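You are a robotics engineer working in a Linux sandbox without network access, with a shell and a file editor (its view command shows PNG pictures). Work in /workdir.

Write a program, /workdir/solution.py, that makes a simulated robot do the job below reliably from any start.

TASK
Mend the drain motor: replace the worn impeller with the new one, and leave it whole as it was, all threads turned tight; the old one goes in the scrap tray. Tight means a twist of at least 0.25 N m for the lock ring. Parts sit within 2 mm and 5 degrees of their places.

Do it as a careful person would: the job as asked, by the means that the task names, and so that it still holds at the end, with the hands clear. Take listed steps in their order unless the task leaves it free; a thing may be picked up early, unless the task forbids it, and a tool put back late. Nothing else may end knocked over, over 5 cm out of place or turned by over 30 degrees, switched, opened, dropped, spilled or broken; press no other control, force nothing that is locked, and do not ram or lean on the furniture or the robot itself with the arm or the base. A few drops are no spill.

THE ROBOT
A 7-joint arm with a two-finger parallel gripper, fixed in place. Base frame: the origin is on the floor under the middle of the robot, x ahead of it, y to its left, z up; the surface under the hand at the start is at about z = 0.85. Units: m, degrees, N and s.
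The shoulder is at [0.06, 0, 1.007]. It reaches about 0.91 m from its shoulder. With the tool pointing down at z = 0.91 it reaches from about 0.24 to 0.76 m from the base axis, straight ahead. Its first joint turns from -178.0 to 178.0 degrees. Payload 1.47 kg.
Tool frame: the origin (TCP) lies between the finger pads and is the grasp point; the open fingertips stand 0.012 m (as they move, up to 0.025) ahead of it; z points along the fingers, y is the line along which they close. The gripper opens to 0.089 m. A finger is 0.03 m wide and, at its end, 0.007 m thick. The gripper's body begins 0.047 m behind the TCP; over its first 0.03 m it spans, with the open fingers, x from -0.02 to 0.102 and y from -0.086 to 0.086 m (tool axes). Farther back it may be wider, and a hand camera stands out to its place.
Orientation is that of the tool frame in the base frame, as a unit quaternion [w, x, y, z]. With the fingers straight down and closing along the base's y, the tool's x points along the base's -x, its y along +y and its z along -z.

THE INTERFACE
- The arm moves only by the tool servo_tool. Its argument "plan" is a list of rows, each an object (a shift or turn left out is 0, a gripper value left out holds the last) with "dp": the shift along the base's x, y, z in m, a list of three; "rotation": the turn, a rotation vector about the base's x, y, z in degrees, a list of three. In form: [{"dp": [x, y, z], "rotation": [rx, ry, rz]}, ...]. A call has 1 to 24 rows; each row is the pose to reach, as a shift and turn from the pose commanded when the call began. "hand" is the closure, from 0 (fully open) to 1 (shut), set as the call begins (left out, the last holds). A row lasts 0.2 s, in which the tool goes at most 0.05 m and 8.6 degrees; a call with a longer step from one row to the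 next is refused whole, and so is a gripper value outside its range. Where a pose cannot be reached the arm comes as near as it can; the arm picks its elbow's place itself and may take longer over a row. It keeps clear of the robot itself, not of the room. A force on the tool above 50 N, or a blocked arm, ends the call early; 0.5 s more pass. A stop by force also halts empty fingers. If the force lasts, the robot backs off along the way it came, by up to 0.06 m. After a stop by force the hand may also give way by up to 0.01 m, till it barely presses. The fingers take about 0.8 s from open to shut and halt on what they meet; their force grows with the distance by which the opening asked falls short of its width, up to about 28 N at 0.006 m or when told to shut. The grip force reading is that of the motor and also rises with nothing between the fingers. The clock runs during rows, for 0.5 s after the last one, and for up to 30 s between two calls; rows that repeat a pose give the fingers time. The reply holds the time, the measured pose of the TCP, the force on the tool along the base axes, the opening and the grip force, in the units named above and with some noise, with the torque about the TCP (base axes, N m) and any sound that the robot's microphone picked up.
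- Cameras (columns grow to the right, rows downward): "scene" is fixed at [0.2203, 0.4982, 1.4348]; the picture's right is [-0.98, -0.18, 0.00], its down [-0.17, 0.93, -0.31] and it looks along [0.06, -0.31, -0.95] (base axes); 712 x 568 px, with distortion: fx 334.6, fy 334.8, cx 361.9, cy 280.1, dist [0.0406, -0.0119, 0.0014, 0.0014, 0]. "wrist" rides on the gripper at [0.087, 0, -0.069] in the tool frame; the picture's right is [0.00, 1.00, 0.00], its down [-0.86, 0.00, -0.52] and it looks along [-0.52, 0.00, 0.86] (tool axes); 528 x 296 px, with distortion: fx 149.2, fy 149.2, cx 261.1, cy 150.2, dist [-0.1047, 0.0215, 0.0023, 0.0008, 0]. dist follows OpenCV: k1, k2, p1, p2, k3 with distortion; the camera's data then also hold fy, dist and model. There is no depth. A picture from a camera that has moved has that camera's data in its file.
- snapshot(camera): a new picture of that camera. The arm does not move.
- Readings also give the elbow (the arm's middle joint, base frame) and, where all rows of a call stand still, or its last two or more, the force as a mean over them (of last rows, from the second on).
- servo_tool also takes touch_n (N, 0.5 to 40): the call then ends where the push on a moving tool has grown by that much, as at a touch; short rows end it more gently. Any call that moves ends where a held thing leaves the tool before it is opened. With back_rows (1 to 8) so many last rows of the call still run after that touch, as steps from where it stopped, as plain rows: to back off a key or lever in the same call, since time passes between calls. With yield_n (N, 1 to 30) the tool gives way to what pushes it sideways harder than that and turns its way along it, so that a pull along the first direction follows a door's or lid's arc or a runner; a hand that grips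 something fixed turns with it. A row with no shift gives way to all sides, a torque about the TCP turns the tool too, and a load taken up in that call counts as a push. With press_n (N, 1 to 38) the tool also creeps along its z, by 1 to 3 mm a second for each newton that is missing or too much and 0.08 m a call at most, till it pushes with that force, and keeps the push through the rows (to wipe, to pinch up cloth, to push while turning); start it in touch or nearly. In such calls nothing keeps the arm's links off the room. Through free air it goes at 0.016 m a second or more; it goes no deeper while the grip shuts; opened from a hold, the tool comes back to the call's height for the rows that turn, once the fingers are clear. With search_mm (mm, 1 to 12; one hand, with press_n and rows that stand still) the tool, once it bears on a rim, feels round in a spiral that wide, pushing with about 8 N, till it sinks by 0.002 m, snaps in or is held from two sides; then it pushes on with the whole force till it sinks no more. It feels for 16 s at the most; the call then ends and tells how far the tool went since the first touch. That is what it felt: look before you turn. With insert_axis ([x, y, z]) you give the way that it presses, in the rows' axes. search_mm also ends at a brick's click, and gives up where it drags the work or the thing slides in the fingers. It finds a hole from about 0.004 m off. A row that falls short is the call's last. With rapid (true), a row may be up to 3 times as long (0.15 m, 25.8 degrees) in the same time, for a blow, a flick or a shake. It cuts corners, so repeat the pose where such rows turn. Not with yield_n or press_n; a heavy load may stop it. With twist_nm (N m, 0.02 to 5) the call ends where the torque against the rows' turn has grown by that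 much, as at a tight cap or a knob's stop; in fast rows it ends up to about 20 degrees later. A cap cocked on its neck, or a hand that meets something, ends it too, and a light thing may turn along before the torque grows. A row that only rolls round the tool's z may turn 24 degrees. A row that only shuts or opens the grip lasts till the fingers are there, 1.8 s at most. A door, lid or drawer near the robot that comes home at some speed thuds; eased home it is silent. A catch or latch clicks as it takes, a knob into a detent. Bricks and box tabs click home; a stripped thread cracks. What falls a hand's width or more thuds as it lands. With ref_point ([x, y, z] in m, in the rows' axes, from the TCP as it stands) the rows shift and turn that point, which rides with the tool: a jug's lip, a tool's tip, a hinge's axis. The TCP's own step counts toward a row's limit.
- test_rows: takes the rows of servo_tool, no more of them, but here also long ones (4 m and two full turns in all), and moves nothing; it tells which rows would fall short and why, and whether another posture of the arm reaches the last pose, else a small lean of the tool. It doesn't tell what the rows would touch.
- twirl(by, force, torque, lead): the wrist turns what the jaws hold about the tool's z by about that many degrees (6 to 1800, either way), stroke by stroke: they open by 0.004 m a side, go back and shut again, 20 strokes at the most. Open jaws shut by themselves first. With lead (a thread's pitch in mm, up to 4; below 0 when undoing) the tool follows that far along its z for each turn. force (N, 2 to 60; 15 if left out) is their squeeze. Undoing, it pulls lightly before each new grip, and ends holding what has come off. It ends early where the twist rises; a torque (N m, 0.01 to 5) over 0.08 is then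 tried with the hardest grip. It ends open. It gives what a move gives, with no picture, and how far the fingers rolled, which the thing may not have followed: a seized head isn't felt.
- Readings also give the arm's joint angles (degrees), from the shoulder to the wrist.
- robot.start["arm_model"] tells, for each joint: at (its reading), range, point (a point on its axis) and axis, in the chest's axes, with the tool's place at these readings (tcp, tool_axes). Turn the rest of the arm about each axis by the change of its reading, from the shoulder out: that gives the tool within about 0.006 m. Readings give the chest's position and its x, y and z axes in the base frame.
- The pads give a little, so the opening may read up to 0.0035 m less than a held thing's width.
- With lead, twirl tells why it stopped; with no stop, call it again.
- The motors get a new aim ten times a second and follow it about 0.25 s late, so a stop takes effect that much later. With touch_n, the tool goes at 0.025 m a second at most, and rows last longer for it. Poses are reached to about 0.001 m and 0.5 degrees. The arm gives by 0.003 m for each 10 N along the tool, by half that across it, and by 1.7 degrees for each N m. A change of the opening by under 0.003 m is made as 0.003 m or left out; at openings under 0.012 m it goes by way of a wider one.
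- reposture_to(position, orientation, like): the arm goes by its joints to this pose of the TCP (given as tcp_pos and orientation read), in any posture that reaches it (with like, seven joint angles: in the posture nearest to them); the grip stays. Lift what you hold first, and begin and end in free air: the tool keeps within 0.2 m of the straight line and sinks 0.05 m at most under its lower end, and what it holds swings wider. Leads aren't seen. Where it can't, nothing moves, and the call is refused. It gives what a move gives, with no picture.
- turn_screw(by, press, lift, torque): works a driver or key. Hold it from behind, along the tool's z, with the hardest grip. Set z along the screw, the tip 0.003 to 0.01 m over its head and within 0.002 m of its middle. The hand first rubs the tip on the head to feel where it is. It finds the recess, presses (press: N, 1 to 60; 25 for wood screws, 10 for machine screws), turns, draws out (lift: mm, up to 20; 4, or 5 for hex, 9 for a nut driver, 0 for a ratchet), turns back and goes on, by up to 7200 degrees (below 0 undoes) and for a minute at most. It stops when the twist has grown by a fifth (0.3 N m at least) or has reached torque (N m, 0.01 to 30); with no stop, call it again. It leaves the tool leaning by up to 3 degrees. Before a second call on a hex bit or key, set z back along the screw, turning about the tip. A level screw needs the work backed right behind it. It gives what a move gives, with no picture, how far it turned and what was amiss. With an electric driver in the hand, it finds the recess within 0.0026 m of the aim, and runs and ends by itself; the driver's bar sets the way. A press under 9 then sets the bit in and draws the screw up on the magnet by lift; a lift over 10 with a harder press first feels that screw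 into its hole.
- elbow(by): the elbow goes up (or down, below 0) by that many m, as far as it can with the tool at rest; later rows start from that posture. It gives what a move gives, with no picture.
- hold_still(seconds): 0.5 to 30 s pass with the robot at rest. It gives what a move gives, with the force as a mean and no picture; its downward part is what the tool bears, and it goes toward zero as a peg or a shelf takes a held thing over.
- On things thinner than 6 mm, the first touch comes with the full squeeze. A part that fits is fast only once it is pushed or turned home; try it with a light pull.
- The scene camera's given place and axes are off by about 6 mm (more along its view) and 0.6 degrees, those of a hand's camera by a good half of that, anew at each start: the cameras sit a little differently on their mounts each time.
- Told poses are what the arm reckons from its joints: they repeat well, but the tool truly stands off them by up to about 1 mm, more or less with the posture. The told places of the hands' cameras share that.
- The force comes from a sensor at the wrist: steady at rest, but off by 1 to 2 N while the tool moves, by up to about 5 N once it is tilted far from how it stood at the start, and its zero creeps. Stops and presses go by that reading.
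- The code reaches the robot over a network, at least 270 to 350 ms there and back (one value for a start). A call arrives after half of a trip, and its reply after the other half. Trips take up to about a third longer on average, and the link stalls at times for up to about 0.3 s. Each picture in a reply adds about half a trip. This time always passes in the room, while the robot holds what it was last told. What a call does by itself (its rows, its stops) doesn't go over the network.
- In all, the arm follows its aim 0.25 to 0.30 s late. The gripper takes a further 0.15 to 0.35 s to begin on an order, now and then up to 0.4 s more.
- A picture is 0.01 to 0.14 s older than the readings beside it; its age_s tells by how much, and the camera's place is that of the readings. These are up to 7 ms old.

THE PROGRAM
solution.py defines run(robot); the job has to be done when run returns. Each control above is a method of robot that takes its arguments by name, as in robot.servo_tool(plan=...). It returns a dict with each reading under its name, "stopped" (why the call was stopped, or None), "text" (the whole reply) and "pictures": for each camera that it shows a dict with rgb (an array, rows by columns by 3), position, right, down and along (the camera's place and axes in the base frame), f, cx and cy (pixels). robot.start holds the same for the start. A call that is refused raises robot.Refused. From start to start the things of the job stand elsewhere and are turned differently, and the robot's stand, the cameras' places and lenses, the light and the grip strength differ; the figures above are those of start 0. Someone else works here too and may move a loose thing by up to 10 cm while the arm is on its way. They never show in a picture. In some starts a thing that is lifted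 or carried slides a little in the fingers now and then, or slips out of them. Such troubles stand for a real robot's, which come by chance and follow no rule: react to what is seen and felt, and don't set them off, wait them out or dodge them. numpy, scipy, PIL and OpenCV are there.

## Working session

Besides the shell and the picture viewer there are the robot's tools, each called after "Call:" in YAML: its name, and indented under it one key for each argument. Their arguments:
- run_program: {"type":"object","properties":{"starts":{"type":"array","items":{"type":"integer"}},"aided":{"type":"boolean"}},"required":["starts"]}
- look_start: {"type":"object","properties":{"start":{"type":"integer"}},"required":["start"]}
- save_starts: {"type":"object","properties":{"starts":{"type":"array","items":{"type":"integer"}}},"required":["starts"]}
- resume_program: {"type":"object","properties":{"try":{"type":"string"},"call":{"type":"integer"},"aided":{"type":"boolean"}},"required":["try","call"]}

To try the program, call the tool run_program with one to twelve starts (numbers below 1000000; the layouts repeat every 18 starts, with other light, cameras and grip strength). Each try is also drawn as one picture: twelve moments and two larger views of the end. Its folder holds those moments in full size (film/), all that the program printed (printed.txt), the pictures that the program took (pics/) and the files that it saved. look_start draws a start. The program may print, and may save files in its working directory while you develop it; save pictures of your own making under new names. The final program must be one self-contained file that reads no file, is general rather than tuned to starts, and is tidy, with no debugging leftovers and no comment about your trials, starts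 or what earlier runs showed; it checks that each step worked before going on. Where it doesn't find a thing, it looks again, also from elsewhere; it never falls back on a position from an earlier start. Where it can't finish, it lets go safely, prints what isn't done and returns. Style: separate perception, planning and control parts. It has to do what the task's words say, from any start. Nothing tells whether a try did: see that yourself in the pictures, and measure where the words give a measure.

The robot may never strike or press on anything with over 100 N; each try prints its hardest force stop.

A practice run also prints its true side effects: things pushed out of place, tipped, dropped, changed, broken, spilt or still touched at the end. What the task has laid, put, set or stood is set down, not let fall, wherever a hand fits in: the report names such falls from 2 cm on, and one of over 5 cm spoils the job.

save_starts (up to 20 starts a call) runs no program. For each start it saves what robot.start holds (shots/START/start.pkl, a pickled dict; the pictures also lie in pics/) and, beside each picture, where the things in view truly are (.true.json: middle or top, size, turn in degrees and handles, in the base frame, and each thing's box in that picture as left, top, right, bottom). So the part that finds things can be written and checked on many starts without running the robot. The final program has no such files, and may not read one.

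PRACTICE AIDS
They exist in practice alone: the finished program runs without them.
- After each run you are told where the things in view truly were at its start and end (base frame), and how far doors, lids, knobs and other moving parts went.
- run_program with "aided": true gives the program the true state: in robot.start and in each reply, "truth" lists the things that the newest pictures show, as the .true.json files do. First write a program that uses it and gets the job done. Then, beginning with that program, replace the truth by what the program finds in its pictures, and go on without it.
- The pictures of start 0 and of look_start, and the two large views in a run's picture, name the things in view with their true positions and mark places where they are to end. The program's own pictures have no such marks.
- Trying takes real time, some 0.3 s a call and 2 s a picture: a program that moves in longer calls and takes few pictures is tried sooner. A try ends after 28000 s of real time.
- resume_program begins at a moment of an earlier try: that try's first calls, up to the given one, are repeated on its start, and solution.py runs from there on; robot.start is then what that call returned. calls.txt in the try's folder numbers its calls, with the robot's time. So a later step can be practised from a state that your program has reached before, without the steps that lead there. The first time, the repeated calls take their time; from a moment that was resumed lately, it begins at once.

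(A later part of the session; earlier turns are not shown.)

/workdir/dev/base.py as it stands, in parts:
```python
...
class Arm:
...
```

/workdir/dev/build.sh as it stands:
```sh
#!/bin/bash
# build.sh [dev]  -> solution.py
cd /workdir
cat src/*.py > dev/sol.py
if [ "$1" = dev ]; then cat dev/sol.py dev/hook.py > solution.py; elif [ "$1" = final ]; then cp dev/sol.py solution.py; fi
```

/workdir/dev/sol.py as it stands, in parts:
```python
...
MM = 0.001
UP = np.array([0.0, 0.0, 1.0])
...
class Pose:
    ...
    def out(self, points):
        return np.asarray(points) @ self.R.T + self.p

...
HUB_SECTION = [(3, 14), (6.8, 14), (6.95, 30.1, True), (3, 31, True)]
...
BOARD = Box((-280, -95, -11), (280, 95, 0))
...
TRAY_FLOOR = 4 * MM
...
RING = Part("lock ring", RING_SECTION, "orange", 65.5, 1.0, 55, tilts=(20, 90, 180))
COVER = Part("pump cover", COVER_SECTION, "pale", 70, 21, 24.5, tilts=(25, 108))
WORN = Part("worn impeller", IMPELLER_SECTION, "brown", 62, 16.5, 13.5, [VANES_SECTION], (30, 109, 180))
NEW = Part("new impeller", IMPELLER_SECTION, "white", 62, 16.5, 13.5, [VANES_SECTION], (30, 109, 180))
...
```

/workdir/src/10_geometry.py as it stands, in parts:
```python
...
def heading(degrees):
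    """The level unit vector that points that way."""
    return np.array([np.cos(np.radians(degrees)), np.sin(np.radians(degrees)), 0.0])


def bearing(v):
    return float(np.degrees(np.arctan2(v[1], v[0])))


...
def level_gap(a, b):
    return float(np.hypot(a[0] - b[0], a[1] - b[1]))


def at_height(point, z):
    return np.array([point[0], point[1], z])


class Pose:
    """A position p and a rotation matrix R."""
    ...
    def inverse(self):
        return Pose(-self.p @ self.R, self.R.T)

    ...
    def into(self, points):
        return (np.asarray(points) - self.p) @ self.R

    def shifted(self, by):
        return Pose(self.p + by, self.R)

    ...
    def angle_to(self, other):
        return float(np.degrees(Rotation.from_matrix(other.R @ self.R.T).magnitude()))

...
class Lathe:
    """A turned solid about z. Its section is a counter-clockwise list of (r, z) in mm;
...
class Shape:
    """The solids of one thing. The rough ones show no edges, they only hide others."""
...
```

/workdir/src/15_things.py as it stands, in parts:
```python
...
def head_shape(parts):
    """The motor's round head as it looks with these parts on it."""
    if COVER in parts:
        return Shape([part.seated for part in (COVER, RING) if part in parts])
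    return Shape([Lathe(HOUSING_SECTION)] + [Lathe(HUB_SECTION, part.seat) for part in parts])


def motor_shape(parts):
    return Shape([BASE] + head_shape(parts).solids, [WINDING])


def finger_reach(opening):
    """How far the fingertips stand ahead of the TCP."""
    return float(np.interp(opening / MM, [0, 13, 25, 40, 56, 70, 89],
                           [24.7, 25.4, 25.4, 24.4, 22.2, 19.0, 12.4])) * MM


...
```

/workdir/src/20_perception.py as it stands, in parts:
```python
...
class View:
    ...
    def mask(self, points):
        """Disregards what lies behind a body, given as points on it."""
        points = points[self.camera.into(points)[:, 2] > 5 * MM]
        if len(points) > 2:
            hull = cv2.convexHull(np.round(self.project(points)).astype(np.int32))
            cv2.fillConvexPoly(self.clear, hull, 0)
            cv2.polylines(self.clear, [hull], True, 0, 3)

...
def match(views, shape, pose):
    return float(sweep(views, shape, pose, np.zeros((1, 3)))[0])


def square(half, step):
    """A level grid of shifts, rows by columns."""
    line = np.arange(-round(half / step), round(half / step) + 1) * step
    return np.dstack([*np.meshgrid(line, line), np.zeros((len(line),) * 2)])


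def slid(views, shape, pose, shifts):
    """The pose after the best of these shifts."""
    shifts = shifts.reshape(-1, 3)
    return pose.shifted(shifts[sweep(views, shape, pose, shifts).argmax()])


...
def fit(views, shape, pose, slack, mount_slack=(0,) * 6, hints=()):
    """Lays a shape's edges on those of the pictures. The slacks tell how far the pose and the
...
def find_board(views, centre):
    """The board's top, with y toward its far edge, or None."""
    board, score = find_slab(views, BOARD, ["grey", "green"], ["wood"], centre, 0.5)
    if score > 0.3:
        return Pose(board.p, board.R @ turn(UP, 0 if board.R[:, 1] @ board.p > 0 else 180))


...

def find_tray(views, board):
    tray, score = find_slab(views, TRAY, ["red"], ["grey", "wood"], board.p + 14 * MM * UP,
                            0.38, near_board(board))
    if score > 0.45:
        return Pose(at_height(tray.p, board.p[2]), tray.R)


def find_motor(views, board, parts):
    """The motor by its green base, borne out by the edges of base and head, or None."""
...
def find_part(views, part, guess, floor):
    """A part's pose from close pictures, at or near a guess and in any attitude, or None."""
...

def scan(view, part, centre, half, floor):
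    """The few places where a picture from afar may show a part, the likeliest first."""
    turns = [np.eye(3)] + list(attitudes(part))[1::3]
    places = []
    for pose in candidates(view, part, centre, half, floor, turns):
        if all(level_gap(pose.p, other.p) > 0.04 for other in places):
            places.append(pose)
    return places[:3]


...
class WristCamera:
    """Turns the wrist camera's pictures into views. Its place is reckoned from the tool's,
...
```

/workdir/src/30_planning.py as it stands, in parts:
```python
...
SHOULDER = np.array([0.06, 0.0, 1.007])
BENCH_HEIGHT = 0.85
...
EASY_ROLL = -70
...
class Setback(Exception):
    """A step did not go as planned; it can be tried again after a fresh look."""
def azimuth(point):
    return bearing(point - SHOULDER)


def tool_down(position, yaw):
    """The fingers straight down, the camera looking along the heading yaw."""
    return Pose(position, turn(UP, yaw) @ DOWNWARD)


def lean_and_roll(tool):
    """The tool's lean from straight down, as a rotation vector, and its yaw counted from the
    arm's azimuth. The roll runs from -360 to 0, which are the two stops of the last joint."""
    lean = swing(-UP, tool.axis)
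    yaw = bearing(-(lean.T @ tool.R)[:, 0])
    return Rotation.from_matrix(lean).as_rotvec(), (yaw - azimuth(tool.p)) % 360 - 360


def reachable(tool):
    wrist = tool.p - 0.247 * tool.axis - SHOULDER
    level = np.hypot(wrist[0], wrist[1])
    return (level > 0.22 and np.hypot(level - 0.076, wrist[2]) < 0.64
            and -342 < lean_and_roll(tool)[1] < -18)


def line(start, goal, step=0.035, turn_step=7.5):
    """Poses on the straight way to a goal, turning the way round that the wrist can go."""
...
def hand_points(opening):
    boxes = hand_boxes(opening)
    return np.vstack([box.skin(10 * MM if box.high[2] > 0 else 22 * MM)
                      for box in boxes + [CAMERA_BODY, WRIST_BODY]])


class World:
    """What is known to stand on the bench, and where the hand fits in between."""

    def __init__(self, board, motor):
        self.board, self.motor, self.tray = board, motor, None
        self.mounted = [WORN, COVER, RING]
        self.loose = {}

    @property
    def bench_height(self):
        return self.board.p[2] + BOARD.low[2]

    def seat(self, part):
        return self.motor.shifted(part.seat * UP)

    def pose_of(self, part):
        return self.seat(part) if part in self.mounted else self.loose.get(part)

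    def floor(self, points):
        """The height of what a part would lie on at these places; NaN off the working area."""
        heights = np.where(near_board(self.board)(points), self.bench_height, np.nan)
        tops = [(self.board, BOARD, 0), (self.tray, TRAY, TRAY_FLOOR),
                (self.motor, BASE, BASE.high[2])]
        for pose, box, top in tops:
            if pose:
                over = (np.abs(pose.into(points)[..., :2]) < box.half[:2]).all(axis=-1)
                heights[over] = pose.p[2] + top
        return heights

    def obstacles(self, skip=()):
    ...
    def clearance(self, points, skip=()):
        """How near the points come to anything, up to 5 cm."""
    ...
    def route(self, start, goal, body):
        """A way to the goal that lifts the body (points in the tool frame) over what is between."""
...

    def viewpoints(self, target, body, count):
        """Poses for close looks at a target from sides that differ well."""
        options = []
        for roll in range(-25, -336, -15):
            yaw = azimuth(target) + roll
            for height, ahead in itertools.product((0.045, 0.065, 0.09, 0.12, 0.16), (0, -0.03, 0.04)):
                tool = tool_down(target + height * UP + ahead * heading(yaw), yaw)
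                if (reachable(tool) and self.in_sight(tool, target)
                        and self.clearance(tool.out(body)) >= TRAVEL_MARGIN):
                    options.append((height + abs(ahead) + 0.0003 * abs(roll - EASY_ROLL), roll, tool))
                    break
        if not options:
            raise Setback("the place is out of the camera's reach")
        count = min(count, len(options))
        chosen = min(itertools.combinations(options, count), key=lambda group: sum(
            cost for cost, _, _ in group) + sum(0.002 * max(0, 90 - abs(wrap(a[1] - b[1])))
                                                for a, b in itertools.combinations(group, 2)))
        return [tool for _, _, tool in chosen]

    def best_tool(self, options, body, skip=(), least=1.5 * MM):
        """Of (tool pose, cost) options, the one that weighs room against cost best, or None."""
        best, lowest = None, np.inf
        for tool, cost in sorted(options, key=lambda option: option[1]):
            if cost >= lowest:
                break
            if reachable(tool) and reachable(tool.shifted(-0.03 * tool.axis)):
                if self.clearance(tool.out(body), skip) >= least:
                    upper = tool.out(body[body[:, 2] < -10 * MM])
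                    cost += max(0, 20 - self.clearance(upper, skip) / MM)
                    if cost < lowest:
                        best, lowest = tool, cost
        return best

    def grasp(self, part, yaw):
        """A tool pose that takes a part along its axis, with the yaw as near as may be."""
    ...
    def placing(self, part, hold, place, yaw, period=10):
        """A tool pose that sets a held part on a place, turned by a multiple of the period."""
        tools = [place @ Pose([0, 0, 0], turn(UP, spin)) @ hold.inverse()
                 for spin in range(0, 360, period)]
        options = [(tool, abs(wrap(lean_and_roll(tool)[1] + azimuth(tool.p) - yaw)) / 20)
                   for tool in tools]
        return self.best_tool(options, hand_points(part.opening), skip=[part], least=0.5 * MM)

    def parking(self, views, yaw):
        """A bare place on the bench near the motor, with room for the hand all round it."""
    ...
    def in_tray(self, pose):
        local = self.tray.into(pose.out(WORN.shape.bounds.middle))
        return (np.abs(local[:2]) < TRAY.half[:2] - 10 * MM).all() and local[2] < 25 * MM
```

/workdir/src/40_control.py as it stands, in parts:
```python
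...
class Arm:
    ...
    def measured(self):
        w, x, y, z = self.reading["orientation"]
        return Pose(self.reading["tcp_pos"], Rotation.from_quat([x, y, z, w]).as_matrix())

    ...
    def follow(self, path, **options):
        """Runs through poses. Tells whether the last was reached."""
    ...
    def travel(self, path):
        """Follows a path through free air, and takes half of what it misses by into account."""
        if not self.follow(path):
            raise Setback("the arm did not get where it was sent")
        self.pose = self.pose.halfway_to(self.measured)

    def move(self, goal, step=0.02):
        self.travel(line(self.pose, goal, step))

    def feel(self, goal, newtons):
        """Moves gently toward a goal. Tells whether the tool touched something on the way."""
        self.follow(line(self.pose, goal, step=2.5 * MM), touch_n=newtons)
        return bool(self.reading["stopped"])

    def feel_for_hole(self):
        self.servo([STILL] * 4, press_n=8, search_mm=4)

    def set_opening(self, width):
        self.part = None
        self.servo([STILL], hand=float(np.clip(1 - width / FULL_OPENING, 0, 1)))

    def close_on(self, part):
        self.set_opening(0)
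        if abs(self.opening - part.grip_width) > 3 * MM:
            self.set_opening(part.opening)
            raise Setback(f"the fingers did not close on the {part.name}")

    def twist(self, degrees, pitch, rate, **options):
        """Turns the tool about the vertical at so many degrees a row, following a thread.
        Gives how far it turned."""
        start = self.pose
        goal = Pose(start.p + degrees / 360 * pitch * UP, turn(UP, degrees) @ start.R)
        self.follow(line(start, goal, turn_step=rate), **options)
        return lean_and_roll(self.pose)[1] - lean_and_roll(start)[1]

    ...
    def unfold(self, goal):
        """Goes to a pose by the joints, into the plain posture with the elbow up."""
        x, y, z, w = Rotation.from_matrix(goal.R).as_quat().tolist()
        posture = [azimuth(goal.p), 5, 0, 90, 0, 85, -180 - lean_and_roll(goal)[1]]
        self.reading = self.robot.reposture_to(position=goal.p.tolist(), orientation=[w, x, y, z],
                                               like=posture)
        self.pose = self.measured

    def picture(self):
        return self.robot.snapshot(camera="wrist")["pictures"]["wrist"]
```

```bash
cd /workdir; cat > src/50_job.py <<'E'


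# ======================================================================================
# The job
# ======================================================================================

TRIES = 6
TIGHT = 0.5
LOOKING_OPENING = 0.08


class Job:
    """The steps of the repair. Each can be begun again from whatever a setback left behind."""

    def __init__(self, robot):
        self.arm, self.camera = Arm(robot), WristCamera()
        self.first_picture = robot.start["pictures"]["wrist"]
        self.world = self.seen_hold = self.worn_vanes = None

    @property
    def yaw(self):
        return azimuth(self.world.motor.p) + EASY_ROLL

    # Looking

    def look(self, past_part=True):
        view = self.camera.view(self.arm.picture(), self.arm.measured.p, self.arm.opening)
        if past_part and self.arm.part:
            view.mask((view.tool @ self.arm.hold).out(self.arm.part.shape.skin))
        return view

    def go(self, goal):
        self.arm.travel(self.world.route(self.arm.pose, goal, self.arm.body()))

    def look_round(self, target, count=2):
        if not self.arm.part and self.arm.opening < LOOKING_OPENING - 5 * MM:
            self.go(self.arm.pose.shifted(0.02 * UP))
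            self.arm.set_opening(LOOKING_OPENING)
        tools = self.world.viewpoints(target, self.arm.body(), count, bool(self.arm.part))
        tools.sort(key=lambda tool: lean_and_roll(tool)[1])
        if self.arm.pose.angle_to(tools[-1]) < self.arm.pose.angle_to(tools[0]):
            tools.reverse()
        views = []
        for tool in tools:
            self.go(tool)
            views.append(self.look())
        return views

    def overviews(self, near):
        """Views from high up, first of a place and then of the rest of the board."""
        for tool in self.world.lookouts(near, self.arm.body()):
            self.go(tool)
            yield self.look()

    def survey(self):
        """Finds the board and the motor, in the first picture or else from other places."""
        arm = self.arm
        views = [self.camera.view(self.first_picture, arm.measured.p, arm.opening)]
        for direction in (45, 15, 75, -15, 105, None):
            board = find_board(views[-2:], at_height(arm.pose.p, BENCH_HEIGHT - BOARD.low[2]))
            motor = board and find_motor(views[-1:], board, [WORN, COVER, RING])
            if motor:
                break
            if direction is None:
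                raise Setback("the motor is not to be seen")
            arm.unfold(tool_down(SHOULDER + 0.36 * heading(direction) + 0.16 * UP, direction - 40))
            views.append(self.look())
        self.world = World(board, motor)
        arm.unfold(tool_down(SHOULDER + 0.38 * heading(azimuth(motor.p)) + 0.12 * UP, self.yaw))

    def calibrate(self):
        """Measures the camera's mount and the motor together, and feels the motor's height."""
        world, arm = self.world, self.arm
        head = head_shape(world.mounted)
        views = [self.look()]
        world.motor = find_motor(views, world.board, world.mounted) or world.motor
        for roll, height, ahead in ((-25, 0.15, 0), (-70, 0.15, 0.05), (-115, 0.145, 0),
                                    (-160, 0.19, 0), (-205, 0.16, -0.02)):
            yaw = azimuth(world.motor.p) + roll
            tool = tool_down(world.motor.p + height * UP + ahead * heading(yaw), yaw)
            if reachable(tool) and world.clearance(tool.out(arm.body())) > 8 * MM:
                self.go(tool)
                views.append(self.look())
        world.motor = self.camera.calibrate(views, head, world.motor)
        if len(views) < 4 or min(match([view], head, world.motor) for view in views) < 0.4:
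            self.find_motor_anew()
            raise Setback("the pictures of the motor do not agree")
        top = world.seat(RING).p + RING.shape.bounds.high[2] * UP
        touch = tool_down(top + finger_reach(0.037) * UP, self.yaw)
        self.go(touch.shifted(0.05 * UP))
        arm.set_opening(0.037)
        self.require_motor(self.look(), 3 * MM)
        arm.move(touch.shifted(12 * MM * UP))
        if not arm.feel(touch.shifted(-8 * MM * UP), 2):
            raise Setback("the lock ring is not where it was seen")
        rise = (arm.measured.p[2] - touch.p[2]) * UP
        arm.move(touch.shifted(0.05 * UP))
        world.motor = self.camera.calibrate(views, head, world.motor.shifted(rise))
        world.board = find_board(views, world.board.p + rise) or world.board.shifted(rise)
        world.motor = self.settle_motor(views, world.motor)

    def settle_motor(self, views, guess):
        mounted = self.world.mounted
        guess = fit(views, motor_shape(mounted), guess, (3, 3, 0, 0, 0, 8))[0]
        return fit(views, head_shape(mounted), guess, (3, 3, 0, 0, 0, 0))[0]

    def require_motor(self, view, tolerance=0.8 * MM):
        """Raises a setback unless the view shows the motor where it is thought to be."""
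        world = self.world
        seen = self.settle_motor([view], world.motor)
        if (level_gap(seen.p, world.motor.p) > tolerance
                or match([view], motor_shape(world.mounted), seen) < 0.4):
            self.measure_motor()
            raise Setback("the motor was not where it had been")

    def find_motor_anew(self):
        world = self.world
        world.motor = world.motor.shifted(0 * UP)
        for view in self.overviews(world.motor.p):
            motor = find_motor([view], world.board, world.mounted)
            if motor:
                world.motor = motor
                return
        raise Setback("the motor is not to be seen")

    def measure_motor(self):
        """Measures the motor from two sides. Gives the views."""
        world = self.world
        for _ in range(2):
            views = self.look_round(world.motor.p + head_shape(world.mounted).bounds.high[2] * UP)
            shape = motor_shape(world.mounted)
            motor = self.settle_motor(views, slid(views, shape, world.motor, square(9 * MM, 1.5 * MM)))
            if match(views, shape, motor) > 0.42:
                world.motor = motor
                return views
            self.find_motor_anew()
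        raise Setback("the motor does not look as it should")

    def locate_tray(self, views=()):
        world = self.world
        for view in itertools.chain(views, self.overviews((world.tray or world.motor).p)):
            tray = find_tray([view], world.board, 0.7)
            if tray:
                world.tray = tray
                return
        raise Setback("the scrap tray is not to be seen")

    def guesses(self, part):
        """Places worth a close look for a part: where it was last, then what overviews show."""
        world = self.world
        last = world.loose.get(part)
        if last:
            yield last
        for view in self.overviews((last or world.motor).p):
            for other in (WORN, NEW, COVER, RING):
                if other is not part and world.pose_of(other):
                    view.mask(world.pose_of(other).out(other.shape.skin))
            centre, half = (last.p, 0.2) if last else (world.board.p, 0.35)
            yield from scan(view, part, centre, half, world.floor)

    def locate(self, part):
        """Finds a part that is not in its seat and measures its pose. Gives the views."""
        world = self.world
        for guess in self.guesses(part):
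            world.loose[part] = guess
            views = self.look_round(guess.out(part.shape.bounds.middle) + 15 * MM * UP)
            pose = find_part(views, part, guess, world.floor)
            if pose:
                world.loose[part] = pose
                return views
        world.loose.pop(part, None)
        raise Setback(f"the {part.name} is not to be seen")

    # Taking and setting down

    def take(self, part):
        """Measures a part, grips it and draws it clear."""
        world, arm = self.world, self.arm
        if part in world.mounted:
            views = self.measure_motor()
        else:
            views = self.locate(part)
        pose = world.pose_of(part)
        threaded = part is RING and world.on_axis(pose)
        tool = world.grasp(part, azimuth(pose.p) + world.stroke()[0] if threaded else self.yaw)
        if not tool:
            raise Setback(f"there is no room to grip the {part.name}")
        self.go(tool.shifted(-0.05 * tool.axis))
        arm.set_opening(part.opening)
        view = self.look()
        if part in world.mounted:
            self.require_motor(view, 1.5 * MM)
        elif match([view], part.shape, pose) < 0.25:
            raise Setback(f"the {part.name} has moved")
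        arm.move(tool.shifted(-0.035 * tool.axis))
        if arm.feel(tool, 5):
            raise Setback(f"the fingers met something beside the {part.name}")
        arm.close_on(part)
        hold = tool.inverse() @ pose
        hold.p[[0, 2]] = arm.measured.into(pose.p)[[0, 2]]
        if threaded:
            self.unscrew()
        if part in world.mounted:
            world.mounted.remove(part)
        world.loose.pop(part, None)
        arm.part, arm.hold = part, hold
        self.seen_hold = see_held(self.look(past_part=False), part, hold)
        rise = max(world.head_top - pose.p[2], 0) if world.on_axis(pose) else 0
        if arm.feel(arm.pose.shifted((rise + 8 * MM) * UP), 12):
            raise Setback(f"the {part.name} does not come free")

    def check_hold(self, view):
        """Allows for any way that the held part has slid in the fingers."""
        arm = self.arm
        seen = see_held(view, arm.part, self.seen_hold)
        print("hold", arm.part.name, np.round((seen.p - self.seen_hold.p) / MM, 2), round(seen.angle_to(self.seen_hold), 1))

    def let_go(self):
        arm, part = self.arm, self.arm.part
        self.world.loose[part] = arm.measured @ arm.hold
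        arm.set_opening(part.opening)
        arm.move(arm.pose.shifted(-0.03 * arm.pose.axis), step=0.01)

    def set_down(self, place):
        """Stands the held part on a level place."""
        arm = self.arm
        tool = self.world.placing(arm.part, arm.hold, place, self.yaw)
        if not tool:
            raise Setback(f"there is no room to set the {arm.part.name} down")
        self.go(tool.shifted(0.025 * UP))
        self.check_hold(self.look(past_part=False))
        touched = arm.feel(tool.shifted(-6 * MM * UP), 3)
        if touched and (arm.measured @ arm.hold).p[2] > place.p[2] + 9 * MM:
            arm.move(tool.shifted(0.04 * UP))
            raise Setback(f"something lies under the {arm.part.name}")
        self.let_go()

    def park(self):
        """Stands the held part on a bare place of the bench."""
        self.go(self.arm.pose.shifted(0.02 * UP))
        for view in itertools.chain([self.look()], self.overviews(self.world.motor.p)):
            place = self.world.parking([view], self.yaw)
            if place:
                return self.set_down(place)
        raise Setback("there is no free place on the bench")

    # The lock ring's thread

    def regrip(self, roll, height):
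        """Opens the fingers round the ring, turns back and grips it again."""
        arm, motor = self.arm, self.world.motor
        arm.set_opening(RING.opening)
        arm.travel(line(arm.pose, tool_down(at_height(motor.p, height), azimuth(motor.p) + roll)))
        arm.close_on(RING)

    def ring_is_free(self):
        arm = self.arm
        start = arm.pose
        if not arm.feel(start.shifted(4 * MM * UP), 3):
            return True
        arm.follow([start])
        return False

    def unscrew(self):
        """Undoes the gripped ring stroke by stroke, till a light pull lifts it."""
        arm, world = self.arm, self.world
        first, last = world.stroke()
        turned = 360 * (world.pose_of(RING).p[2] - world.seat(RING).p[2]) / THREAD_PITCH
        full = 360 * THREAD_LENGTH / THREAD_PITCH
        while turned < full + 500:
            if turned > full - 200 and self.ring_is_free():
                return
            if lean_and_roll(arm.pose)[1] > first + 30:
                self.regrip(first, arm.pose.p[2])
            step = arm.twist(15, THREAD_PITCH, 1.5, twist_nm=0.9) if turned < 15 else 0
            step += arm.twist(last - lean_and_roll(arm.pose)[1], THREAD_PITCH, 7.5, twist_nm=0.6)
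            if arm.reading["stopped"]:
                raise Setback("the lock ring does not turn")
            turned += step
        raise Setback("the lock ring does not come off")

    def screw_home(self):
        """Runs the ring, which rests on its thread, down and turns it tight."""
        arm, world = self.arm, self.world
        home = (world.seat(RING) @ arm.hold.inverse()).p[2]
        world.loose[RING], arm.part = arm.measured @ arm.hold, None
        last, first = world.stroke()
        turned = 0
        while turned < 360 * THREAD_LENGTH / THREAD_PITCH + 600:
            roll = lean_and_roll(arm.pose)[1]
            if roll < last + 10:
                self.regrip(first, max(arm.pose.p[2], home + MM))
                continue
            near_home = arm.pose.p[2] < home + 3.5 * MM
            turned -= arm.twist(max(last - roll, -45 if near_home else -130), THREAD_PITCH,
                                2.5 if near_home else 7.5, twist_nm=0.15 if near_home else 0.25)
            print("screw", round(turned), round((arm.pose.p[2] - home) / MM, 1), arm.reading["ft_torque"], arm.reading["force"], arm.reading["stopped"])
            if arm.reading["stopped"] or arm.reading["ft_torque"][2] > 0.18:
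                if arm.torque(2) > 0.15:
                    break
        else:
            raise Setback("the lock ring does not take its thread")
        if arm.pose.p[2] > home + 3 * MM:
            raise Setback("the lock ring binds before it is home")
        for _ in range(12):
            torque = arm.torque(2)
            print("tighten", torque)
            if torque > TIGHT:
                return
            arm.twist(-1.2, 0, 1.5)
        raise Setback("the lock ring does not get tight")

    # The steps

    def take_stock(self):
        self.locate_tray()
        self.locate(NEW)

    def set_aside(self, part):
        if part in self.world.mounted or not self.world.out_of_the_way(part):
            self.take(part)
            self.park()

    def scrap_worn(self):
        world = self.world
        self.locate_tray()
        self.take(WORN)
        self.go(tool_down(world.tray.p + 0.12 * UP - 0.02 * heading(self.yaw), self.yaw))
        self.locate_tray([self.look()])
        self.set_down(Pose(world.tray.p + TRAY_FLOOR * UP))
        self.locate_tray(self.locate(WORN))
        if not world.in_tray(world.loose[WORN]):
            raise Setback("the worn impeller is not in the tray")

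    def fit_on(self, part):
        world, arm = self.world, self.arm
        self.take(part)
        yaw = azimuth(world.motor.p) + world.stroke()[1] if part is RING else self.yaw
        clear = (world.head_top - world.seat(part).p[2] + 0.016) * UP
        tool = world.placing(part, arm.hold, world.seat(part), yaw)
        if not tool:
            raise Setback(f"there is no room to fit the {part.name}")
        self.go(tool.shifted(clear + 0.04 * at_height(-tool.R[:, 0], 0)))
        view = self.look(past_part=False)
        self.check_hold(view)
        view.mask((view.tool @ arm.hold).out(part.shape.skin))
        self.require_motor(view)
        rest = tool.shifted(THREAD_LENGTH * UP) if part is RING else tool
        arm.move(tool.shifted(clear))
        arm.move(tool.shifted(clear - 10 * MM * UP))
        arm.feel(rest.shifted(-4 * MM * UP), 4)
        print("seat", part.name, np.round((arm.measured.p - rest.p) / MM, 2), arm.reading["force"])
        if arm.measured.p[2] > rest.p[2] + 1.5 * MM:
            arm.feel_for_hole()
            print("search", np.round((arm.measured.p - rest.p) / MM, 2), arm.reading["text"][-300:])
        if arm.measured.p[2] > rest.p[2] + 1.5 * MM:
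            arm.move(tool.shifted(clear), step=0.01)
            raise Setback(f"the {part.name} does not go into its seat")
        if part is RING:
            self.screw_home()
            arm.part = RING
        self.let_go()
        self.verify_seated(part)

    def verify_seated(self, part):
        world = self.world
        del world.loose[part]
        world.mounted.append(part)
        views = self.measure_motor()
        shape = Shape([Lathe(HUB_SECTION)]) if part is NEW else part.shape
        seen = fit(views, shape, world.seat(part), (2, 2, 3, 3, 3, 0))[0]
        print("seated", part.name, np.round((seen.p - world.seat(part).p) / MM, 2), round(seen.tilt, 1), round(match(views, shape, seen), 2))

    def recover(self, setback):
        """Gets the hand empty and clear after a setback."""
        arm = self.arm
        if isinstance(setback, Slip):
            place = setback.pose.p[None]
            self.world.loose[setback.part] = Pose(at_height(place[0], self.world.floor(place)[0]))
        if arm.part:
            self.park()
        elif self.world:
            arm.set_opening(min(arm.opening + 0.016, FULL_OPENING))
            self.go(arm.pose.shifted(-0.04 * arm.pose.axis))

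    def attempt(self, step, *arguments):
        """Does a step, beginning it again after a setback. Tells whether it is done."""
        setback = None
        for _ in range(TRIES):
            try:
                if setback:
                    self.recover(setback)
                step(*arguments)
                return True
            except Setback as error:
                setback = error
                print(f"Setback: {error}.")
        return False

    def finish(self):
        self.go(tool_down(SHOULDER + 0.36 * heading(azimuth(self.world.motor.p)) + 0.1 * UP, self.yaw))

    def run(self):
        steps = [("find the motor", self.survey),
                 ("measure the motor", self.calibrate),
                 ("find the tray and the new impeller", self.take_stock),
                 ("take the lock ring off", self.set_aside, RING),
                 ("take the pump cover off", self.set_aside, COVER),
                 ("put the worn impeller in the tray", self.scrap_worn),
                 ("fit the new impeller", self.fit_on, NEW),
                 ("fit the pump cover", self.fit_on, COVER),
                 ("fit and tighten the lock ring", self.fit_on, RING),
                 ("move the hand clear", self.finish)]
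        for k, (_, *step) in enumerate(steps):
            if not self.attempt(*step):
                print("Not done: " + "; ".join(entry[0] for entry in steps[k:]) + ".")
                return
        print("The drain motor is mended.")


def run(robot):
    Job(robot).run()
E
python - <<'E'
s=open('/workdir/src/30_planning.py').read()
s=s.replace("def viewpoints(self, target, body, count):","def viewpoints(self, target, body, count, holding):")
s=s.replace("""            for height, ahead in itertools.product((0.045, 0.065, 0.09, 0.12, 0.16), (0, -0.03, 0.04)):""","""            for height, ahead in itertools.product((0.04, 0.06, 0.085, 0.12, 0.16),
                                                   (0.04,) if holding else (0, -0.03, 0.04)):""")
s=s.replace('''    def best_tool(''','''    def lookouts(self, near, body):
        """Poses for overviews: of a place from two sides, then along the whole board."""
        along = [self.board.out([x, -0.05, 0]) for x in (0.15, -0.15, 0.3, -0.3)]
        for place, roll in zip([near, near] + along, itertools.cycle((-40, -110))):
            for distance in np.arange(min(level_gap(place, SHOULDER), 0.55), 0.28, -0.03):
                point = at_height(SHOULDER + distance * heading(azimuth(place)), self.board.p[2] + 0.21)
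                tool = tool_down(point, azimuth(place) + roll)
                if reachable(tool) and self.clearance(tool.out(body)) > 0.03:
                    yield tool
                    break

    def stroke(self):
        """The lowest and highest roll between which the hand can turn on the lock ring."""
        point = self.seat(RING).out((RING.grip_height + finger_reach(RING.grip_width)) * UP)
        body = hand_points(RING.opening)
        body, best = body[body[:, 2] < -25 * MM], (-24, -24)
        for high in range(-24, -300, -10):
            low = high + 10
            while low > high - 120 and low > -320 and self.clearance(
                    tool_down(point, azimuth(point) + low - 10).out(body), [RING]) > 8 * MM:
                low -= 10
            if high - low > best[1] - best[0]:
                best = low, high
            if high - low == 120:
                break
        if best[1] - best[0] < 40:
            raise Setback("there is no room to turn the lock ring")
        return best

    def best_tool(''')
s=s.replace('''    def floor(self, points):''','''    @property
    def head_top(self):
        solids = MOTOR_SOLIDS[-1:] + [part.seated for part in self.mounted]
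        return self.motor.p[2] + max(solid.section[:, 1].max() for solid in solids)

    def on_axis(self, pose):
        """Whether a part with this pose sits on the motor's head."""
        return level_gap(pose.p, self.motor.p) < 8 * MM and pose.tilt < 15

    def out_of_the_way(self, part):
        pose = self.loose.get(part)
        return bool(pose) and level_gap(pose.p, self.motor.p) > 0.1

    def floor(self, points):''')
open('/workdir/src/30_planning.py','w').write(s)
s=open('/workdir/src/20_perception.py').read()
s=s.replace("def find_tray(views, board):","def find_tray(views, board, least):").replace("    if score > 0.45:\n        return Pose(at_height(tray.p","    if score > least:\n        return Pose(at_height(tray.p")
s=s.replace('''def scan(view''','''def see_held(view, part, hold):
    """The pose in the tool frame at which a view shows the held part."""
    steps = np.arange(-10, 10.1, 0.8) * MM
    shifts = np.array([[x, 0, z] for x in steps for z in steps[::3]]) @ view.tool.R.T
    pose = slid([view], part.shape, view.tool @ hold, shifts)
    return view.tool.inverse() @ fit([view], part.shape, pose, (3, 3, 3, 3, 3, 0))[0]


def scan(view''')
open('/workdir/src/20_perception.py','w').write(s)
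E
cat > dev/hook.py <<'E'


# ---- development hook (not part of the final program) ----
import pickle as _pk, traceback as _tb, time as _time
np.set_printoptions(precision=2, suppress=True, linewidth=170)
_T = {}
_N = [0]
class _Spy:
    def __init__(s, r): s.r = r; s.start = r.start; s.note(r.start)
    def note(s, rep):
        for t in rep.get('truth', []) or []:
            if isinstance(t, dict): _T[t['name']] = t
        return rep
    def __getattr__(s, n):
        f = getattr(s.r, n)
        def g(**k):
            rep = s.note(f(**k))
            for l in rep['text'].split('\n'):
                if l.startswith(('sound', 'heard')): print('   !', l[:100])
            if rep.get('stopped') and 'touch_n' not in k and 'twist_nm' not in k: print('   ! stop', n, rep['stopped'][:150])
            if 'out of reach' in rep['text']: print('   ! short', [l[:200] for l in rep['text'].split('\n') if 'out of reach' in l])
            return rep
        return g
_pic = Arm.picture
def _picture(self):
    p = _pic(self); q = dict(p)
    q.update(tcp=self.reading['tcp_pos'], q=self.reading['orientation'], width=self.opening, truth=dict(_T), corr=(_J[0].camera.correction.p, _J[0].camera.correction.R),
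             part=self.part and self.part.name, hold=self.part and (self.hold.p, self.hold.R))
    _N[0] += 1; _pk.dump(q, open(f'v{_N[0]:03d}.pkl', 'wb'))
    return p
Arm.picture = _picture
_J = []
def _cmp(name, pose, mid):
    t = _T.get(name)
    if t and pose: return f"{name[:9]} {np.round((pose.out(mid) - t['centre']) / MM, 1)} tilt {pose.tilt:.0f}/{t['tilt']}"
    return f"{name[:9]} {pose and np.round(pose.p, 3)}"
def _wrap(name):
    f = getattr(Job, name)
    def g(self, *a, **k):
        try: return f(self, *a, **k)
        finally:
            w = self.world; tag = ''
            if w and name in ('calibrate', 'measure_motor'): tag = _cmp('drain motor body', w.motor, [0, 0, 0.04]) + f' yaw {bearing(w.motor.R[:, 0]):.1f} p {np.round(w.motor.p / MM, 2)}'
            if name == 'calibrate': c = self.camera.correction; tag += f' mount {c.p / MM} {Rotation.from_matrix(c.R).as_rotvec(degrees=True)}'
            if name == 'locate': tag = _cmp(a[0].name, w.loose.get(a[0]), a[0].shape.bounds.middle)
            print(f"[{self.arm.reading['time']:.0f}s v{_N[0]}] {name} {[getattr(x, 'name', '') for x in a]} {tag} j{np.round(self.arm.reading['joint angles']).astype(int).tolist()}")
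    setattr(Job, name, g)
for _n in ('survey', 'calibrate', 'measure_motor', 'locate', 'take', 'let_go', 'recover'): _wrap(_n)
def run(robot):
    j = Job(_Spy(robot)); _J[:] = [j]
    try: j.run()
    except Exception: print(_tb.format_exc())
    print('cpu', _time.process_time())
E
dev/build.sh dev; python -c "import solution"
```

```text
(no output)
```

Call:
run_program:
  starts: [3,4]
  aided: true

```text
start 3: the program ran to its end; ended at 1363 s after 783 calls; force stops 1, the hardest at 50 N; side effects: none; picture: runs/013_start3/film.png
truly, at the start (base frame, m): drain motor body middle [0.347, 0.47, 0.901], turned -48.0 degrees; new impeller middle [0.266, 0.388, 0.876], turned 3.0 degrees; pump cover middle [0.347, 0.47, 0.952], turned -48.0 degrees; lock ring middle [0.347, 0.47, 0.935], turned -48.0 degrees; worn impeller middle [0.347, 0.47, 0.938], turned -48.0 degrees; scrap top [0.514, 0.271, 0.865], turned -45.0 degrees; laundry brush middle [0.056, 0.665, 0.871], turned -35.0 degrees; drain motor board middle [0.35, 0.435, 0.855], turned -45.0 degrees; leaflet middle [0.365, 0.648, 0.997], turned -45.0 degrees
truly, at the end (base frame, m): drain motor body middle [0.318, 0.465, 0.901], turned -67.0 degrees; pump cover middle [0.318, 0.465, 0.952], turned -62.0 degrees; lock ring middle [0.318, 0.465, 0.935], turned -14.0 degrees; worn impeller middle [0.518, 0.272, 0.88], turned -35.0 degrees; scrap top [0.515, 0.272, 0.865], turned -45.0 degrees; leaflet middle [0.365, 0.648, 0.997], turned -45.0 degrees; drain motor board middle [0.351, 0.436, 0.855], turned -45.0 degrees; button press lever middle [0.632, 0.489, 1.142], turned to -0.0 degrees (shut 0.0, open 45.0); scrap tray middle [0.515, 0.272, 0.872], turned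 -45.0 degrees; laundry brush middle [0.056, 0.665, 0.871], turned -35.0 degrees
truly, parts that move: button press lever turns from 0 (shut) to 45 (open) degrees: -0 at the start, -0 to -0 on the way, -0 at the end; press ram slides from 0 (shut) to 52 (open) mm: -0 at the start, -0 to -0 on the way, -0 at the end; ultrasonic timer turns from 0 (shut) to 270 (open) degrees: 0 at the start, 0 to 0 on the way, 0 at the end
: the torque grew by the amount asked; the commanded pose is now the measured one
screw 922 -17.8 [0.34, -0.19, -0.03] [-2.8, -2.3, 1.1] stopped in row 2: the torque grew by the amount asked; the commanded pose is now the measured one
screw 923 -18.0 [0.06, -0.09, -0.25] [-0.2, 1.5, -0.3] stopped in row 2: the torque grew by the amount asked; the commanded pose is now the measured one
screw 922 -18.3 [-0.32, 0.5, -0.36] [0.2, 0.1, 0.6] stopped in row 2: the torque grew by the amount asked; the commanded pose is now the measured one
screw 922 -18.5 [0.04, -0.42, -0.19] [0.3, 2.7, -0.4] stopped in row 2: the torque grew by the amount asked; the commanded pose is now the measured one
screw 922 -18.7 [0.42, -0.37, -0.04] [-2.1, -2.0, 0.4] stopped in row 2: the torque grew by the amount asked; the commanded pose is now the measured one
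screw 923 -19.0 [-0.21, 0.06, -0.48] [1.0, 3.2, -0.4] stopped in row 2: the torque grew by the amount asked; the commanded pose is now the measured one
tighten 0.115
tighten 0.26
tighten 0.37
tighten 0.41500000000000004
tighten 0.09
tighten 0.315
tighten 0.45999999999999996
tighten 0.37
tighten 0.43
tighten 0.49
tighten 0.39
tighten 0.36
Setback: the lock ring does not get tight.
[1226s v54] recover ['']  j[53, 13, 10, 100, -5, 69, -52]
[1291s v65] locate ['lock ring'] lock ring [-10.  -29.6 -45.8] tilt 90/0 j[50, 7, 12, 111, -2, 61, -154]
[1291s v65] take ['lock ring']  j[50, 7, 12, 111, -2, 61, -154]
Setback: the arm did not get where it was sent.
[1300s v65] recover ['']  j[50, 6, 12, 108, -1, 67, -154]
Setback: the arm did not get where it was sent.
[1303s v65] recover ['']  j[49, 4, 13, 103, -1, 73, -154]
   ! stop servo_tool stopped in row 16: the force on the tool passed its limit at 50 N (the readings are from after the stop); the commanded pose is now the measured one
[1354s v73] locate ['lock ring'] lock ring [ 24.7  48.2 -37.7] tilt 90/0 j[66, 23, -6, 83, 3, 74, -66]
[1354s v73] take ['lock ring']  j[66, 23, -6, 83, 3, 74, -66]
Setback: the arm did not get where it was sent.
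[1358s v73] recover ['']  j[65, 23, -6, 78, 2, 80, -66]
[1360s v73] locate ['lock ring'] lock ring [ 24.7  48.2 -37.7] tilt 90/0 j[65, 23, -5, 84, 2, 74, -66]
[1360s v73] take ['lock ring']  j[65, 23, -5, 84, 2, 74, -66]
Setback: the arm did not get where it was sent.
[1363s v73] recover ['']  j[64, 22, -4, 81, 2, 77, -66]
Setback: the arm did not get where it was sent.
Not done: fit and tighten the lock ring; move the hand clear.
cpu 47.612850924

start 4: the program ran to its end; ended at 617 s after 265 calls; force stops 0; side effects: dp worn is still touched; picture: runs/013_start4/film.png
truly, at the start (base frame, m): drain motor body middle [0.4, 0.369, 0.901], turned -53.0 degrees; new impeller middle [0.512, 0.133, 0.876], turned -90.0 degrees; pump cover middle [0.4, 0.369, 0.952], turned -53.0 degrees; lock ring middle [0.4, 0.369, 0.935], turned -53.0 degrees; scrap top [0.612, 0.258, 0.865], turned -39.0 degrees; leaflet middle [0.471, 0.542, 0.997], turned -45.0 degrees; drain motor board middle [0.443, 0.326, 0.855], turned -43.0 degrees; laundry brush middle [0.162, 0.559, 0.871], turned -35.0 degrees; scrap tray middle [0.612, 0.258, 0.872], turned -39.0 degrees; button press lever middle [0.738, 0.383, 1.142], turned to -0.0 degrees (shut 0.0, open 45.0); press ram middle [0.721, 0.41, 0.998], slid to -0.0 (shut 0.0, open 0.052)
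truly, at the end (base frame, m): drain motor body middle [0.4, 0.369, 0.901], turned -53.0 degrees; new impeller middle [0.512, 0.133, 0.876], turned -90.0 degrees; pump cover middle [0.4, 0.177, 0.871], turned -49.0 degrees; lock ring middle [0.317, 0.25, 0.858], turned 141.0 degrees; worn impeller middle [0.558, 0.233, 1.044], turned -31.0 degrees; scrap top [0.612, 0.258, 0.865], turned -39.0 degrees; scrap tray middle [0.612, 0.258, 0.872], turned -39.0 degrees; button press lever middle [0.738, 0.383, 1.142], turned to -0.0 degrees (shut 0.0, open 45.0); press ram middle [0.721, 0.41, 0.998], slid to -0.0 (shut 0.0, open 0.052); drain motor board middle [0.443, 0.326, 0.855], turned -43.0 degrees; leaflet middle [0.471, 0.542, 0.997], turned -45.0 degrees; ultrasonic timer middle [0.864, 0.207, 0.896], turned to 0.0 degrees (shut 0.0, open 270.0); button blank middle [0.771, -0.049, 0.859], turned -45.0 degrees; belt buckle middle [0.81, -0.024, 0.857], turned -45.0 degrees; button tray middle [0.813, -0.063, 0.862], turned -45.0 degrees; button blank middle [0.799, -0.077, 0.859], turned -45.0 degrees
truly, parts that move: button press lever turns from 0 (shut) to 45 (open) degrees: -0 at the start, -0 to -0 on the way, -0 at the end; press ram slides from 0 (shut) to 52 (open) mm: -0 at the start, -0 to -0 on the way, -0 at the end; ultrasonic timer turns from 0 (shut) to 270 (open) degrees: 0 at the start, 0 to 0 on the way, 0 at the end
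 0.5] tilt 0/0 yaw 127.2 p [399.86 369.32 861.5 ] j[17, 6, 32, 104, -3, 72, -153]
[248s v23] take ['pump cover']  j[19, 5, 30, 104, -3, 71, -108]
hold pump cover [-1.17  0.66  0.7 ] 0.9
[261s v25] let_go []  j[11, -14, 16, 138, 5, 56, -136]
[279s v28] measure_motor [] drain mot [-0.2  0.5  0.5] tilt 0/0 yaw 127.2 p [399.8  369.47 861.5 ] j[25, 6, 24, 106, -3, 69, -63]
[296s v30] take ['worn impeller']  j[23, 6, 26, 107, -3, 68, -108]
Setback: there is no free way for the hand.
hold worn impeller [-2.54 -0.39  1.85] 1.4
[320s v34] let_go []  j[16, -35, 15, 155, 10, 60, -137]
[320s v34] recover ['']  j[16, -35, 15, 155, 10, 60, -137]
[339s v37] locate ['worn impeller'] worn impe [0.4 0.3 1. ] tilt 0/0 j[-1, -39, 31, 154, 22, 63, -84]
[357s v39] take ['worn impeller']  j[7, -30, 14, 155, 8, 54, -143]
Setback: there is no free way for the hand.
hold worn impeller [-0.33  0.    0.22] 0.4
[382s v43] let_go []  j[12, -36, 19, 155, 13, 60, -136]
[382s v43] recover ['']  j[12, -36, 19, 155, 13, 60, -136]
[401s v46] locate ['worn impeller'] worn impe [ 0.1 -0.1  1. ] tilt 0/0 j[-5, -41, 34, 154, 25, 64, -86]
[417s v48] take ['worn impeller']  j[9, -35, 23, 157, 15, 56, -138]
Setback: there is no free way for the hand.
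hold worn impeller [-6.45  0.68  4.95] 2.7
[447s v53] let_go []  j[7, -37, 23, 155, 16, 61, -139]
[447s v53] recover ['']  j[7, -37, 23, 155, 16, 61, -139]
[466s v56] locate ['worn impeller'] worn impe [0.5 0.6 1. ] tilt 0/0 j[-7, -42, 36, 154, 26, 64, -87]
[482s v58] take ['worn impeller']  j[7, -35, 25, 157, 17, 56, -139]
Setback: there is no free way for the hand.
hold worn impeller [-1.27 -0.3   1.69] 1.3
[507s v62] let_go []  j[6, -38, 24, 155, 17, 61, -140]
[507s v62] recover ['']  j[6, -38, 24, 155, 17, 61, -140]
[527s v65] locate ['worn impeller'] worn impe [ 0.1 -0.2  1. ] tilt 0/0 j[-9, -43, 38, 154, 27, 65, -89]
[542s v67] take ['worn impeller']  j[6, -36, 26, 157, 18, 57, -140]
Setback: there is no free way for the hand.
hold worn impeller [-6.27 -0.01  4.9 ] 2.1
[572s v72] let_go []  j[4, -38, 26, 155, 18, 62, -141]
[572s v72] recover ['']  j[4, -38, 26, 155, 18, 62, -141]
[591s v75] locate ['worn impeller'] worn impe [ 0.1 -0.3  1. ] tilt 0/0 j[-7, -42, 36, 154, 26, 64, -88]
[607s v77] take ['worn impeller']  j[7, -35, 25, 157, 16, 57, -138]
Setback: there is no free way for the hand.
Not done: put the worn impeller in the tray; fit the new impeller; fit the pump cover; fit and tighten the lock ring; move the hand clear.
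cpu 46.470012226
```

```bash
cd /workdir; cut -c1-165 runs/013_start3/printed.txt | head -75 | sed 's/the torque grew.*//'; head -14 runs/013_start4/printed.txt | cut -c1-200
```

```text
[4s v0] survey []  j[58, -18, 1, 108, 0, 89, -110]
[36s v6] calibrate [] drain mot [ 0.5 -0.   0.4] tilt 0/0 yaw 131.7 p [347.51 469.99 861.4 ] mount [-1.6   4.06  5.19] [-0.19  0.33 -0.07] j[61, 15, -3, 90, 1, 75, -
[58s v10] locate ['new impeller'] new impel [0.6 0.2 0.6] tilt 1/0 j[54, -3, 8, 128, 1, 55, -66]
[66s v12] measure_motor [] drain mot [0.6 0.  0.4] tilt 0/0 yaw 132.1 p [347.56 470.02 861.4 ] j[48, 15, 12, 91, -3, 74, -153]
[191s v14] take ['lock ring']  j[44, 15, 16, 90, -4, 75, -153]
hold lock ring [-1.04 -0.09  0.68] 1.2
[206s v16] let_go []  j[29, -12, 4, 140, 1, 52, -140]
[218s v18] measure_motor [] drain mot [0.4 0.1 0.4] tilt 0/0 yaw 131.9 p [347.44 470.05 861.4 ] j[49, 15, 11, 91, -3, 75, -63]
[235s v20] take ['pump cover']  j[44, 15, 16, 92, -4, 74, -107]
hold pump cover [-0.44  0.48  0.07] 0.9
[249s v22] let_go []  j[42, -15, 8, 139, 3, 56, -118]
[268s v25] measure_motor [] drain mot [0.3 0.2 0.4] tilt 0/0 yaw 131.9 p [347.32 470.2  861.4 ] j[55, 15, 4, 94, -1, 72, -65]
[284s v27] take ['worn impeller']  j[50, 15, 10, 94, -3, 71, -108]
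hold worn impeller [-8.82 -0.38  5.31] 2.8
[305s v30] let_go []  j[33, 13, -3, 106, 1, 61, -137]
[316s v32] locate ['worn impeller'] worn impe [-0.7  0.3  0.9] tilt 0/0 j[37, 13, -7, 106, 2, 61, -66]
[327s v34] locate ['new impeller'] new impel [0.9 0.1 0.5] tilt 1/0 j[53, -3, 9, 127, 1, 57, -156]
[343s v36] take ['new impeller']  j[50, -2, 12, 129, 0, 53, -106]
hold new impeller [ 0.29 -0.06  0.02] 0.5
seat new impeller [ 0.31  0.12 -0.81] [0.0, 0.3, 0.6]
[356s v37] let_go []  j[48, 15, 12, 94, -3, 72, -110]
[368s v39] measure_motor [] drain mot [0.2 0.2 0.4] tilt 0/0 yaw 131.7 p [347.25 470.17 861.4 ] j[50, 15, 10, 94, -3, 71, -64]
seated new impeller [-0.48 -0.13 -0.57] 1.3 0.69
[392s v44] locate ['pump cover'] pump cove [ 0.4 -0.3  0.7] tilt 0/0 j[37, -29, 7, 150, 4, 58, -69]
[407s v46] take ['pump cover']  j[49, -27, -4, 153, -2, 54, -122]
hold pump cover [ 1.24  0.1  -0.69] 0.6
seat pump cover [-0.06  0.02 -0.  ] [0.2, 0.2, 0.2]
[422s v47] let_go []  j[54, 15, 5, 92, -2, 74, -110]
[434s v49] measure_motor [] drain mot [0.1 0.3 0.4] tilt 0/0 yaw 132.1 p [347.07 470.27 861.4 ] j[55, 14, 4, 91, -1, 74, -64]
seated pump cover [ 0.01 -0.   -0.18] 0.1 0.81
[444s v51] locate ['lock ring'] lock ring [-0.6 -0.4  0.9] tilt 0/0 j[52, -13, -19, 139, -5, 53, -151]
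[458s v53] take ['lock ring']  j[51, -10, -18, 142, -4, 47, -142]
hold lock ring [-0.03  0.02 -0.22] 0.2
seat lock ring [ 0.26 -0.19 -0.6 ] [0.1, 0.0, 0.5]
screw 116 6.4 [-0.01, -0.06, 0.03] [-2.2, -2.9, 0.2] None
screw 236 5.5 [-0.05, -0.05, 0.04] [1.3, -2.2, 0.1] None
screw 356 4.5 [0.0, -0.05, 0.02] [-0.1, -0.1, -0.2] None
screw 476 3.5 [0.13, 0.34, 0.04] [3.0, 2.3, -0.3] None
screw 521 3.1 [-0.01, 0.01, 0.03] [0.2, 0.1, 0.0] None
screw 566 2.7 [-0.05, 0.01, 0.01] [0.2, 0.5, -0.1] None
screw 596 2.5 [-0.05, 0.04, 0.03] [2.4, 2.7, -0.2] None
screw 641 2.1 [-0.04, 0.02, 0.01] [-0.2, 0.3, 0.0] None
screw 686 1.7 [-0.01, 0.06, 0.03] [0.5, 0.0, 0.0] None
screw 716 1.5 [-0.05, -0.03, 0.02] [-0.1, 0.3, 0.0] None
screw 761 1.0 [0.03, 0.01, 0.03] [0.5, 0.4, 0.0] None
screw 806 0.6 [-0.02, 0.01, 0.03] [0.0, 0.1, 0.3] None
screw 837 0.4 [-0.04, -0.04, 0.03] [1.6, 2.5, -0.3] None
screw 882 0.3 [-0.01, 0.02, 0.02] [0.1, -0.1, -0.1] None
screw 900 0.0 [-0.01, -0.05, -0.15] [-0.4, 0.4, 0.2] stopped in row 9: 
screw 900 0.1 [0.01, -0.03, -0.15] [0.5, 1.0, 0.1] stopped in row 2: 
screw 901 0.1 [0.04, 0.01, -0.19] [0.0, -0.2, 0.1] stopped in row 2: 
screw 902 0.1 [0.02, -0.02, -0.23] [0.3, 0.5, 0.0] stopped in row 2: 
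screw 902 0.1 [-0.09, 0.12, -0.24] [0.2, 0.4, -0.2] stopped in row 2: 
screw 903 0.1 [0.06, 0.05, -0.3] [-0.4, -0.4, -0.1] stopped in row 2: 
screw 903 0.1 [-0.02, 0.04, -0.29] [-0.5, -0.5, 0.3] stopped in row 2: 
screw 904 0.2 [-0.05, 0.07, -0.31] [-0.9, -0.5, 1.1] stopped in row 2: 
screw 904 0.2 [-0.08, 0.07, -0.3] [-0.8, -0.5, 0.7] stopped in row 2: 
screw 904 0.2 [0.03, -0.06, -0.25] [-0.3, 0.1, 0.1] stopped in row 2: 
screw 904 0.2 [0.03, -0.04, -0.32] [0.8, 1.8, -0.1] stopped in row 2: 
screw 905 0.2 [0.29, -0.17, -0.3] [-0.8, -1.2, 0.1] stopped in row 2: 
screw 906 0.2 [0.33, -0.26, -0.4] [-0.9, -0.7, -0.2] stopped in row 2: 
screw 906 0.2 [-0.31, 0.21, -0.42] [-0.6, 0.0, 0.9] stopped in row 2: 
screw 906 0.2 [0.44, -0.24, -0.38] [-0.1, -0.2, -0.1] stopped in row 2: 
screw 906 0.1 [0.35, -0.19, -0.57] [-0.2, 0.3, 0.0] stopped in row 2: 
screw 906 0.0 [-0.09, 0.02, -0.2] [0.7, 3.6, -0.1] stopped in row 2: 
screw 906 0.0 [-0.47, 0.35, -0.33] [-0.9, -0.8, 2.0] stopped in row 2: 
screw 906 -0.1 [-0.1, 0.12, -0.16] [2.0, 3.8, 0.1] stopped in row 2: 
screw 907 -0.2 [-0.5, 0.33, -0.35] [-0.8, -0.1, 1.5] stopped in row 2: 
screw 907 -0.2 [-0.46, 0.31, -0.37] [-0.6, 0.7, 0.7] stopped in row 2: 
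screw 907 -0.2 [0.51, -0.32, -0.03] [-2.3, -2.9, 0.9] stopped in row 2: 
screw 907 -0.3 [0.3, -0.27, -0.07] [-2.9, -4.1, 2.5] stopped in row 2: 
screw 908 -0.4 [0.09, -0.1, -0.49] [0.0, 1.5, 0.0] stopped in row 2: 
screw 908 -0.5 [0.16, 0.03, -0.2] [-1.4, -1.9, 1.2] stopped in row 2: 
screw 909 -0.6 [0.04, 0.06, -0.47] [0.2, 1.9, 0.2] stopped in row 2: 
screw 909 -0.7 [0.2, 0.03, -0.44] [-0.5, -0.1, 0.0] stopped in row 2: 
[3s v0] survey []  j[46, -18, 1, 109, 0, 89, -110]
[35s v7] calibrate [] drain mot [-0.3  0.4  0.5] tilt 0/0 yaw 127.4 p [399.74 369.37 861.5 ] mount [0.93 2.77 2.25] [-0.06  0.45  0.22] j[48, 4, -1, 103, 0, 72, -110]
[70s v13] locate ['new impeller'] new impel [-0.3  0.1  0.7] tilt 0/0 j[27, 4, -12, 120, 1, 56, -66]
[82s v15] measure_motor [] drain mot [-0.2  0.4  0.5] tilt 0/0 yaw 127.0 p [399.84 369.39 861.5 ] j[38, 5, 10, 104, -1, 72, -154]
[205s v17] take ['lock ring']  j[26, 5, 23, 103, -2, 72, -154]
hold lock ring [-0.45 -0.19 -0.95] 2.7
[219s v19] let_go []  j[23, -18, 21, 145, 8, 52, -119]
[230s v21] measure_motor [] drain mot [-0.1  0.3  0.5] tilt 0/0 yaw 127.2 p [399.86 369.32 861.5 ] j[17, 6, 32, 104, -3, 72, -153]
[248s v23] take ['pump cover']  j[19, 5, 30, 104, -3, 71, -108]
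hold pump cover [-1.17  0.66  0.7 ] 0.9
[261s v25] let_go []  j[11, -14, 16, 138, 5, 56, -136]
[279s v28] measure_motor [] drain mot [-0.2  0.5  0.5] tilt 0/0 yaw 127.2 p [399.8  369.47 861.5 ] j[25, 6, 24, 106, -3, 69, -63]
[296s v30] take ['worn impeller']  j[23, 6, 26, 107, -3, 68, -108]
Setback: there is no free way for the hand.
```

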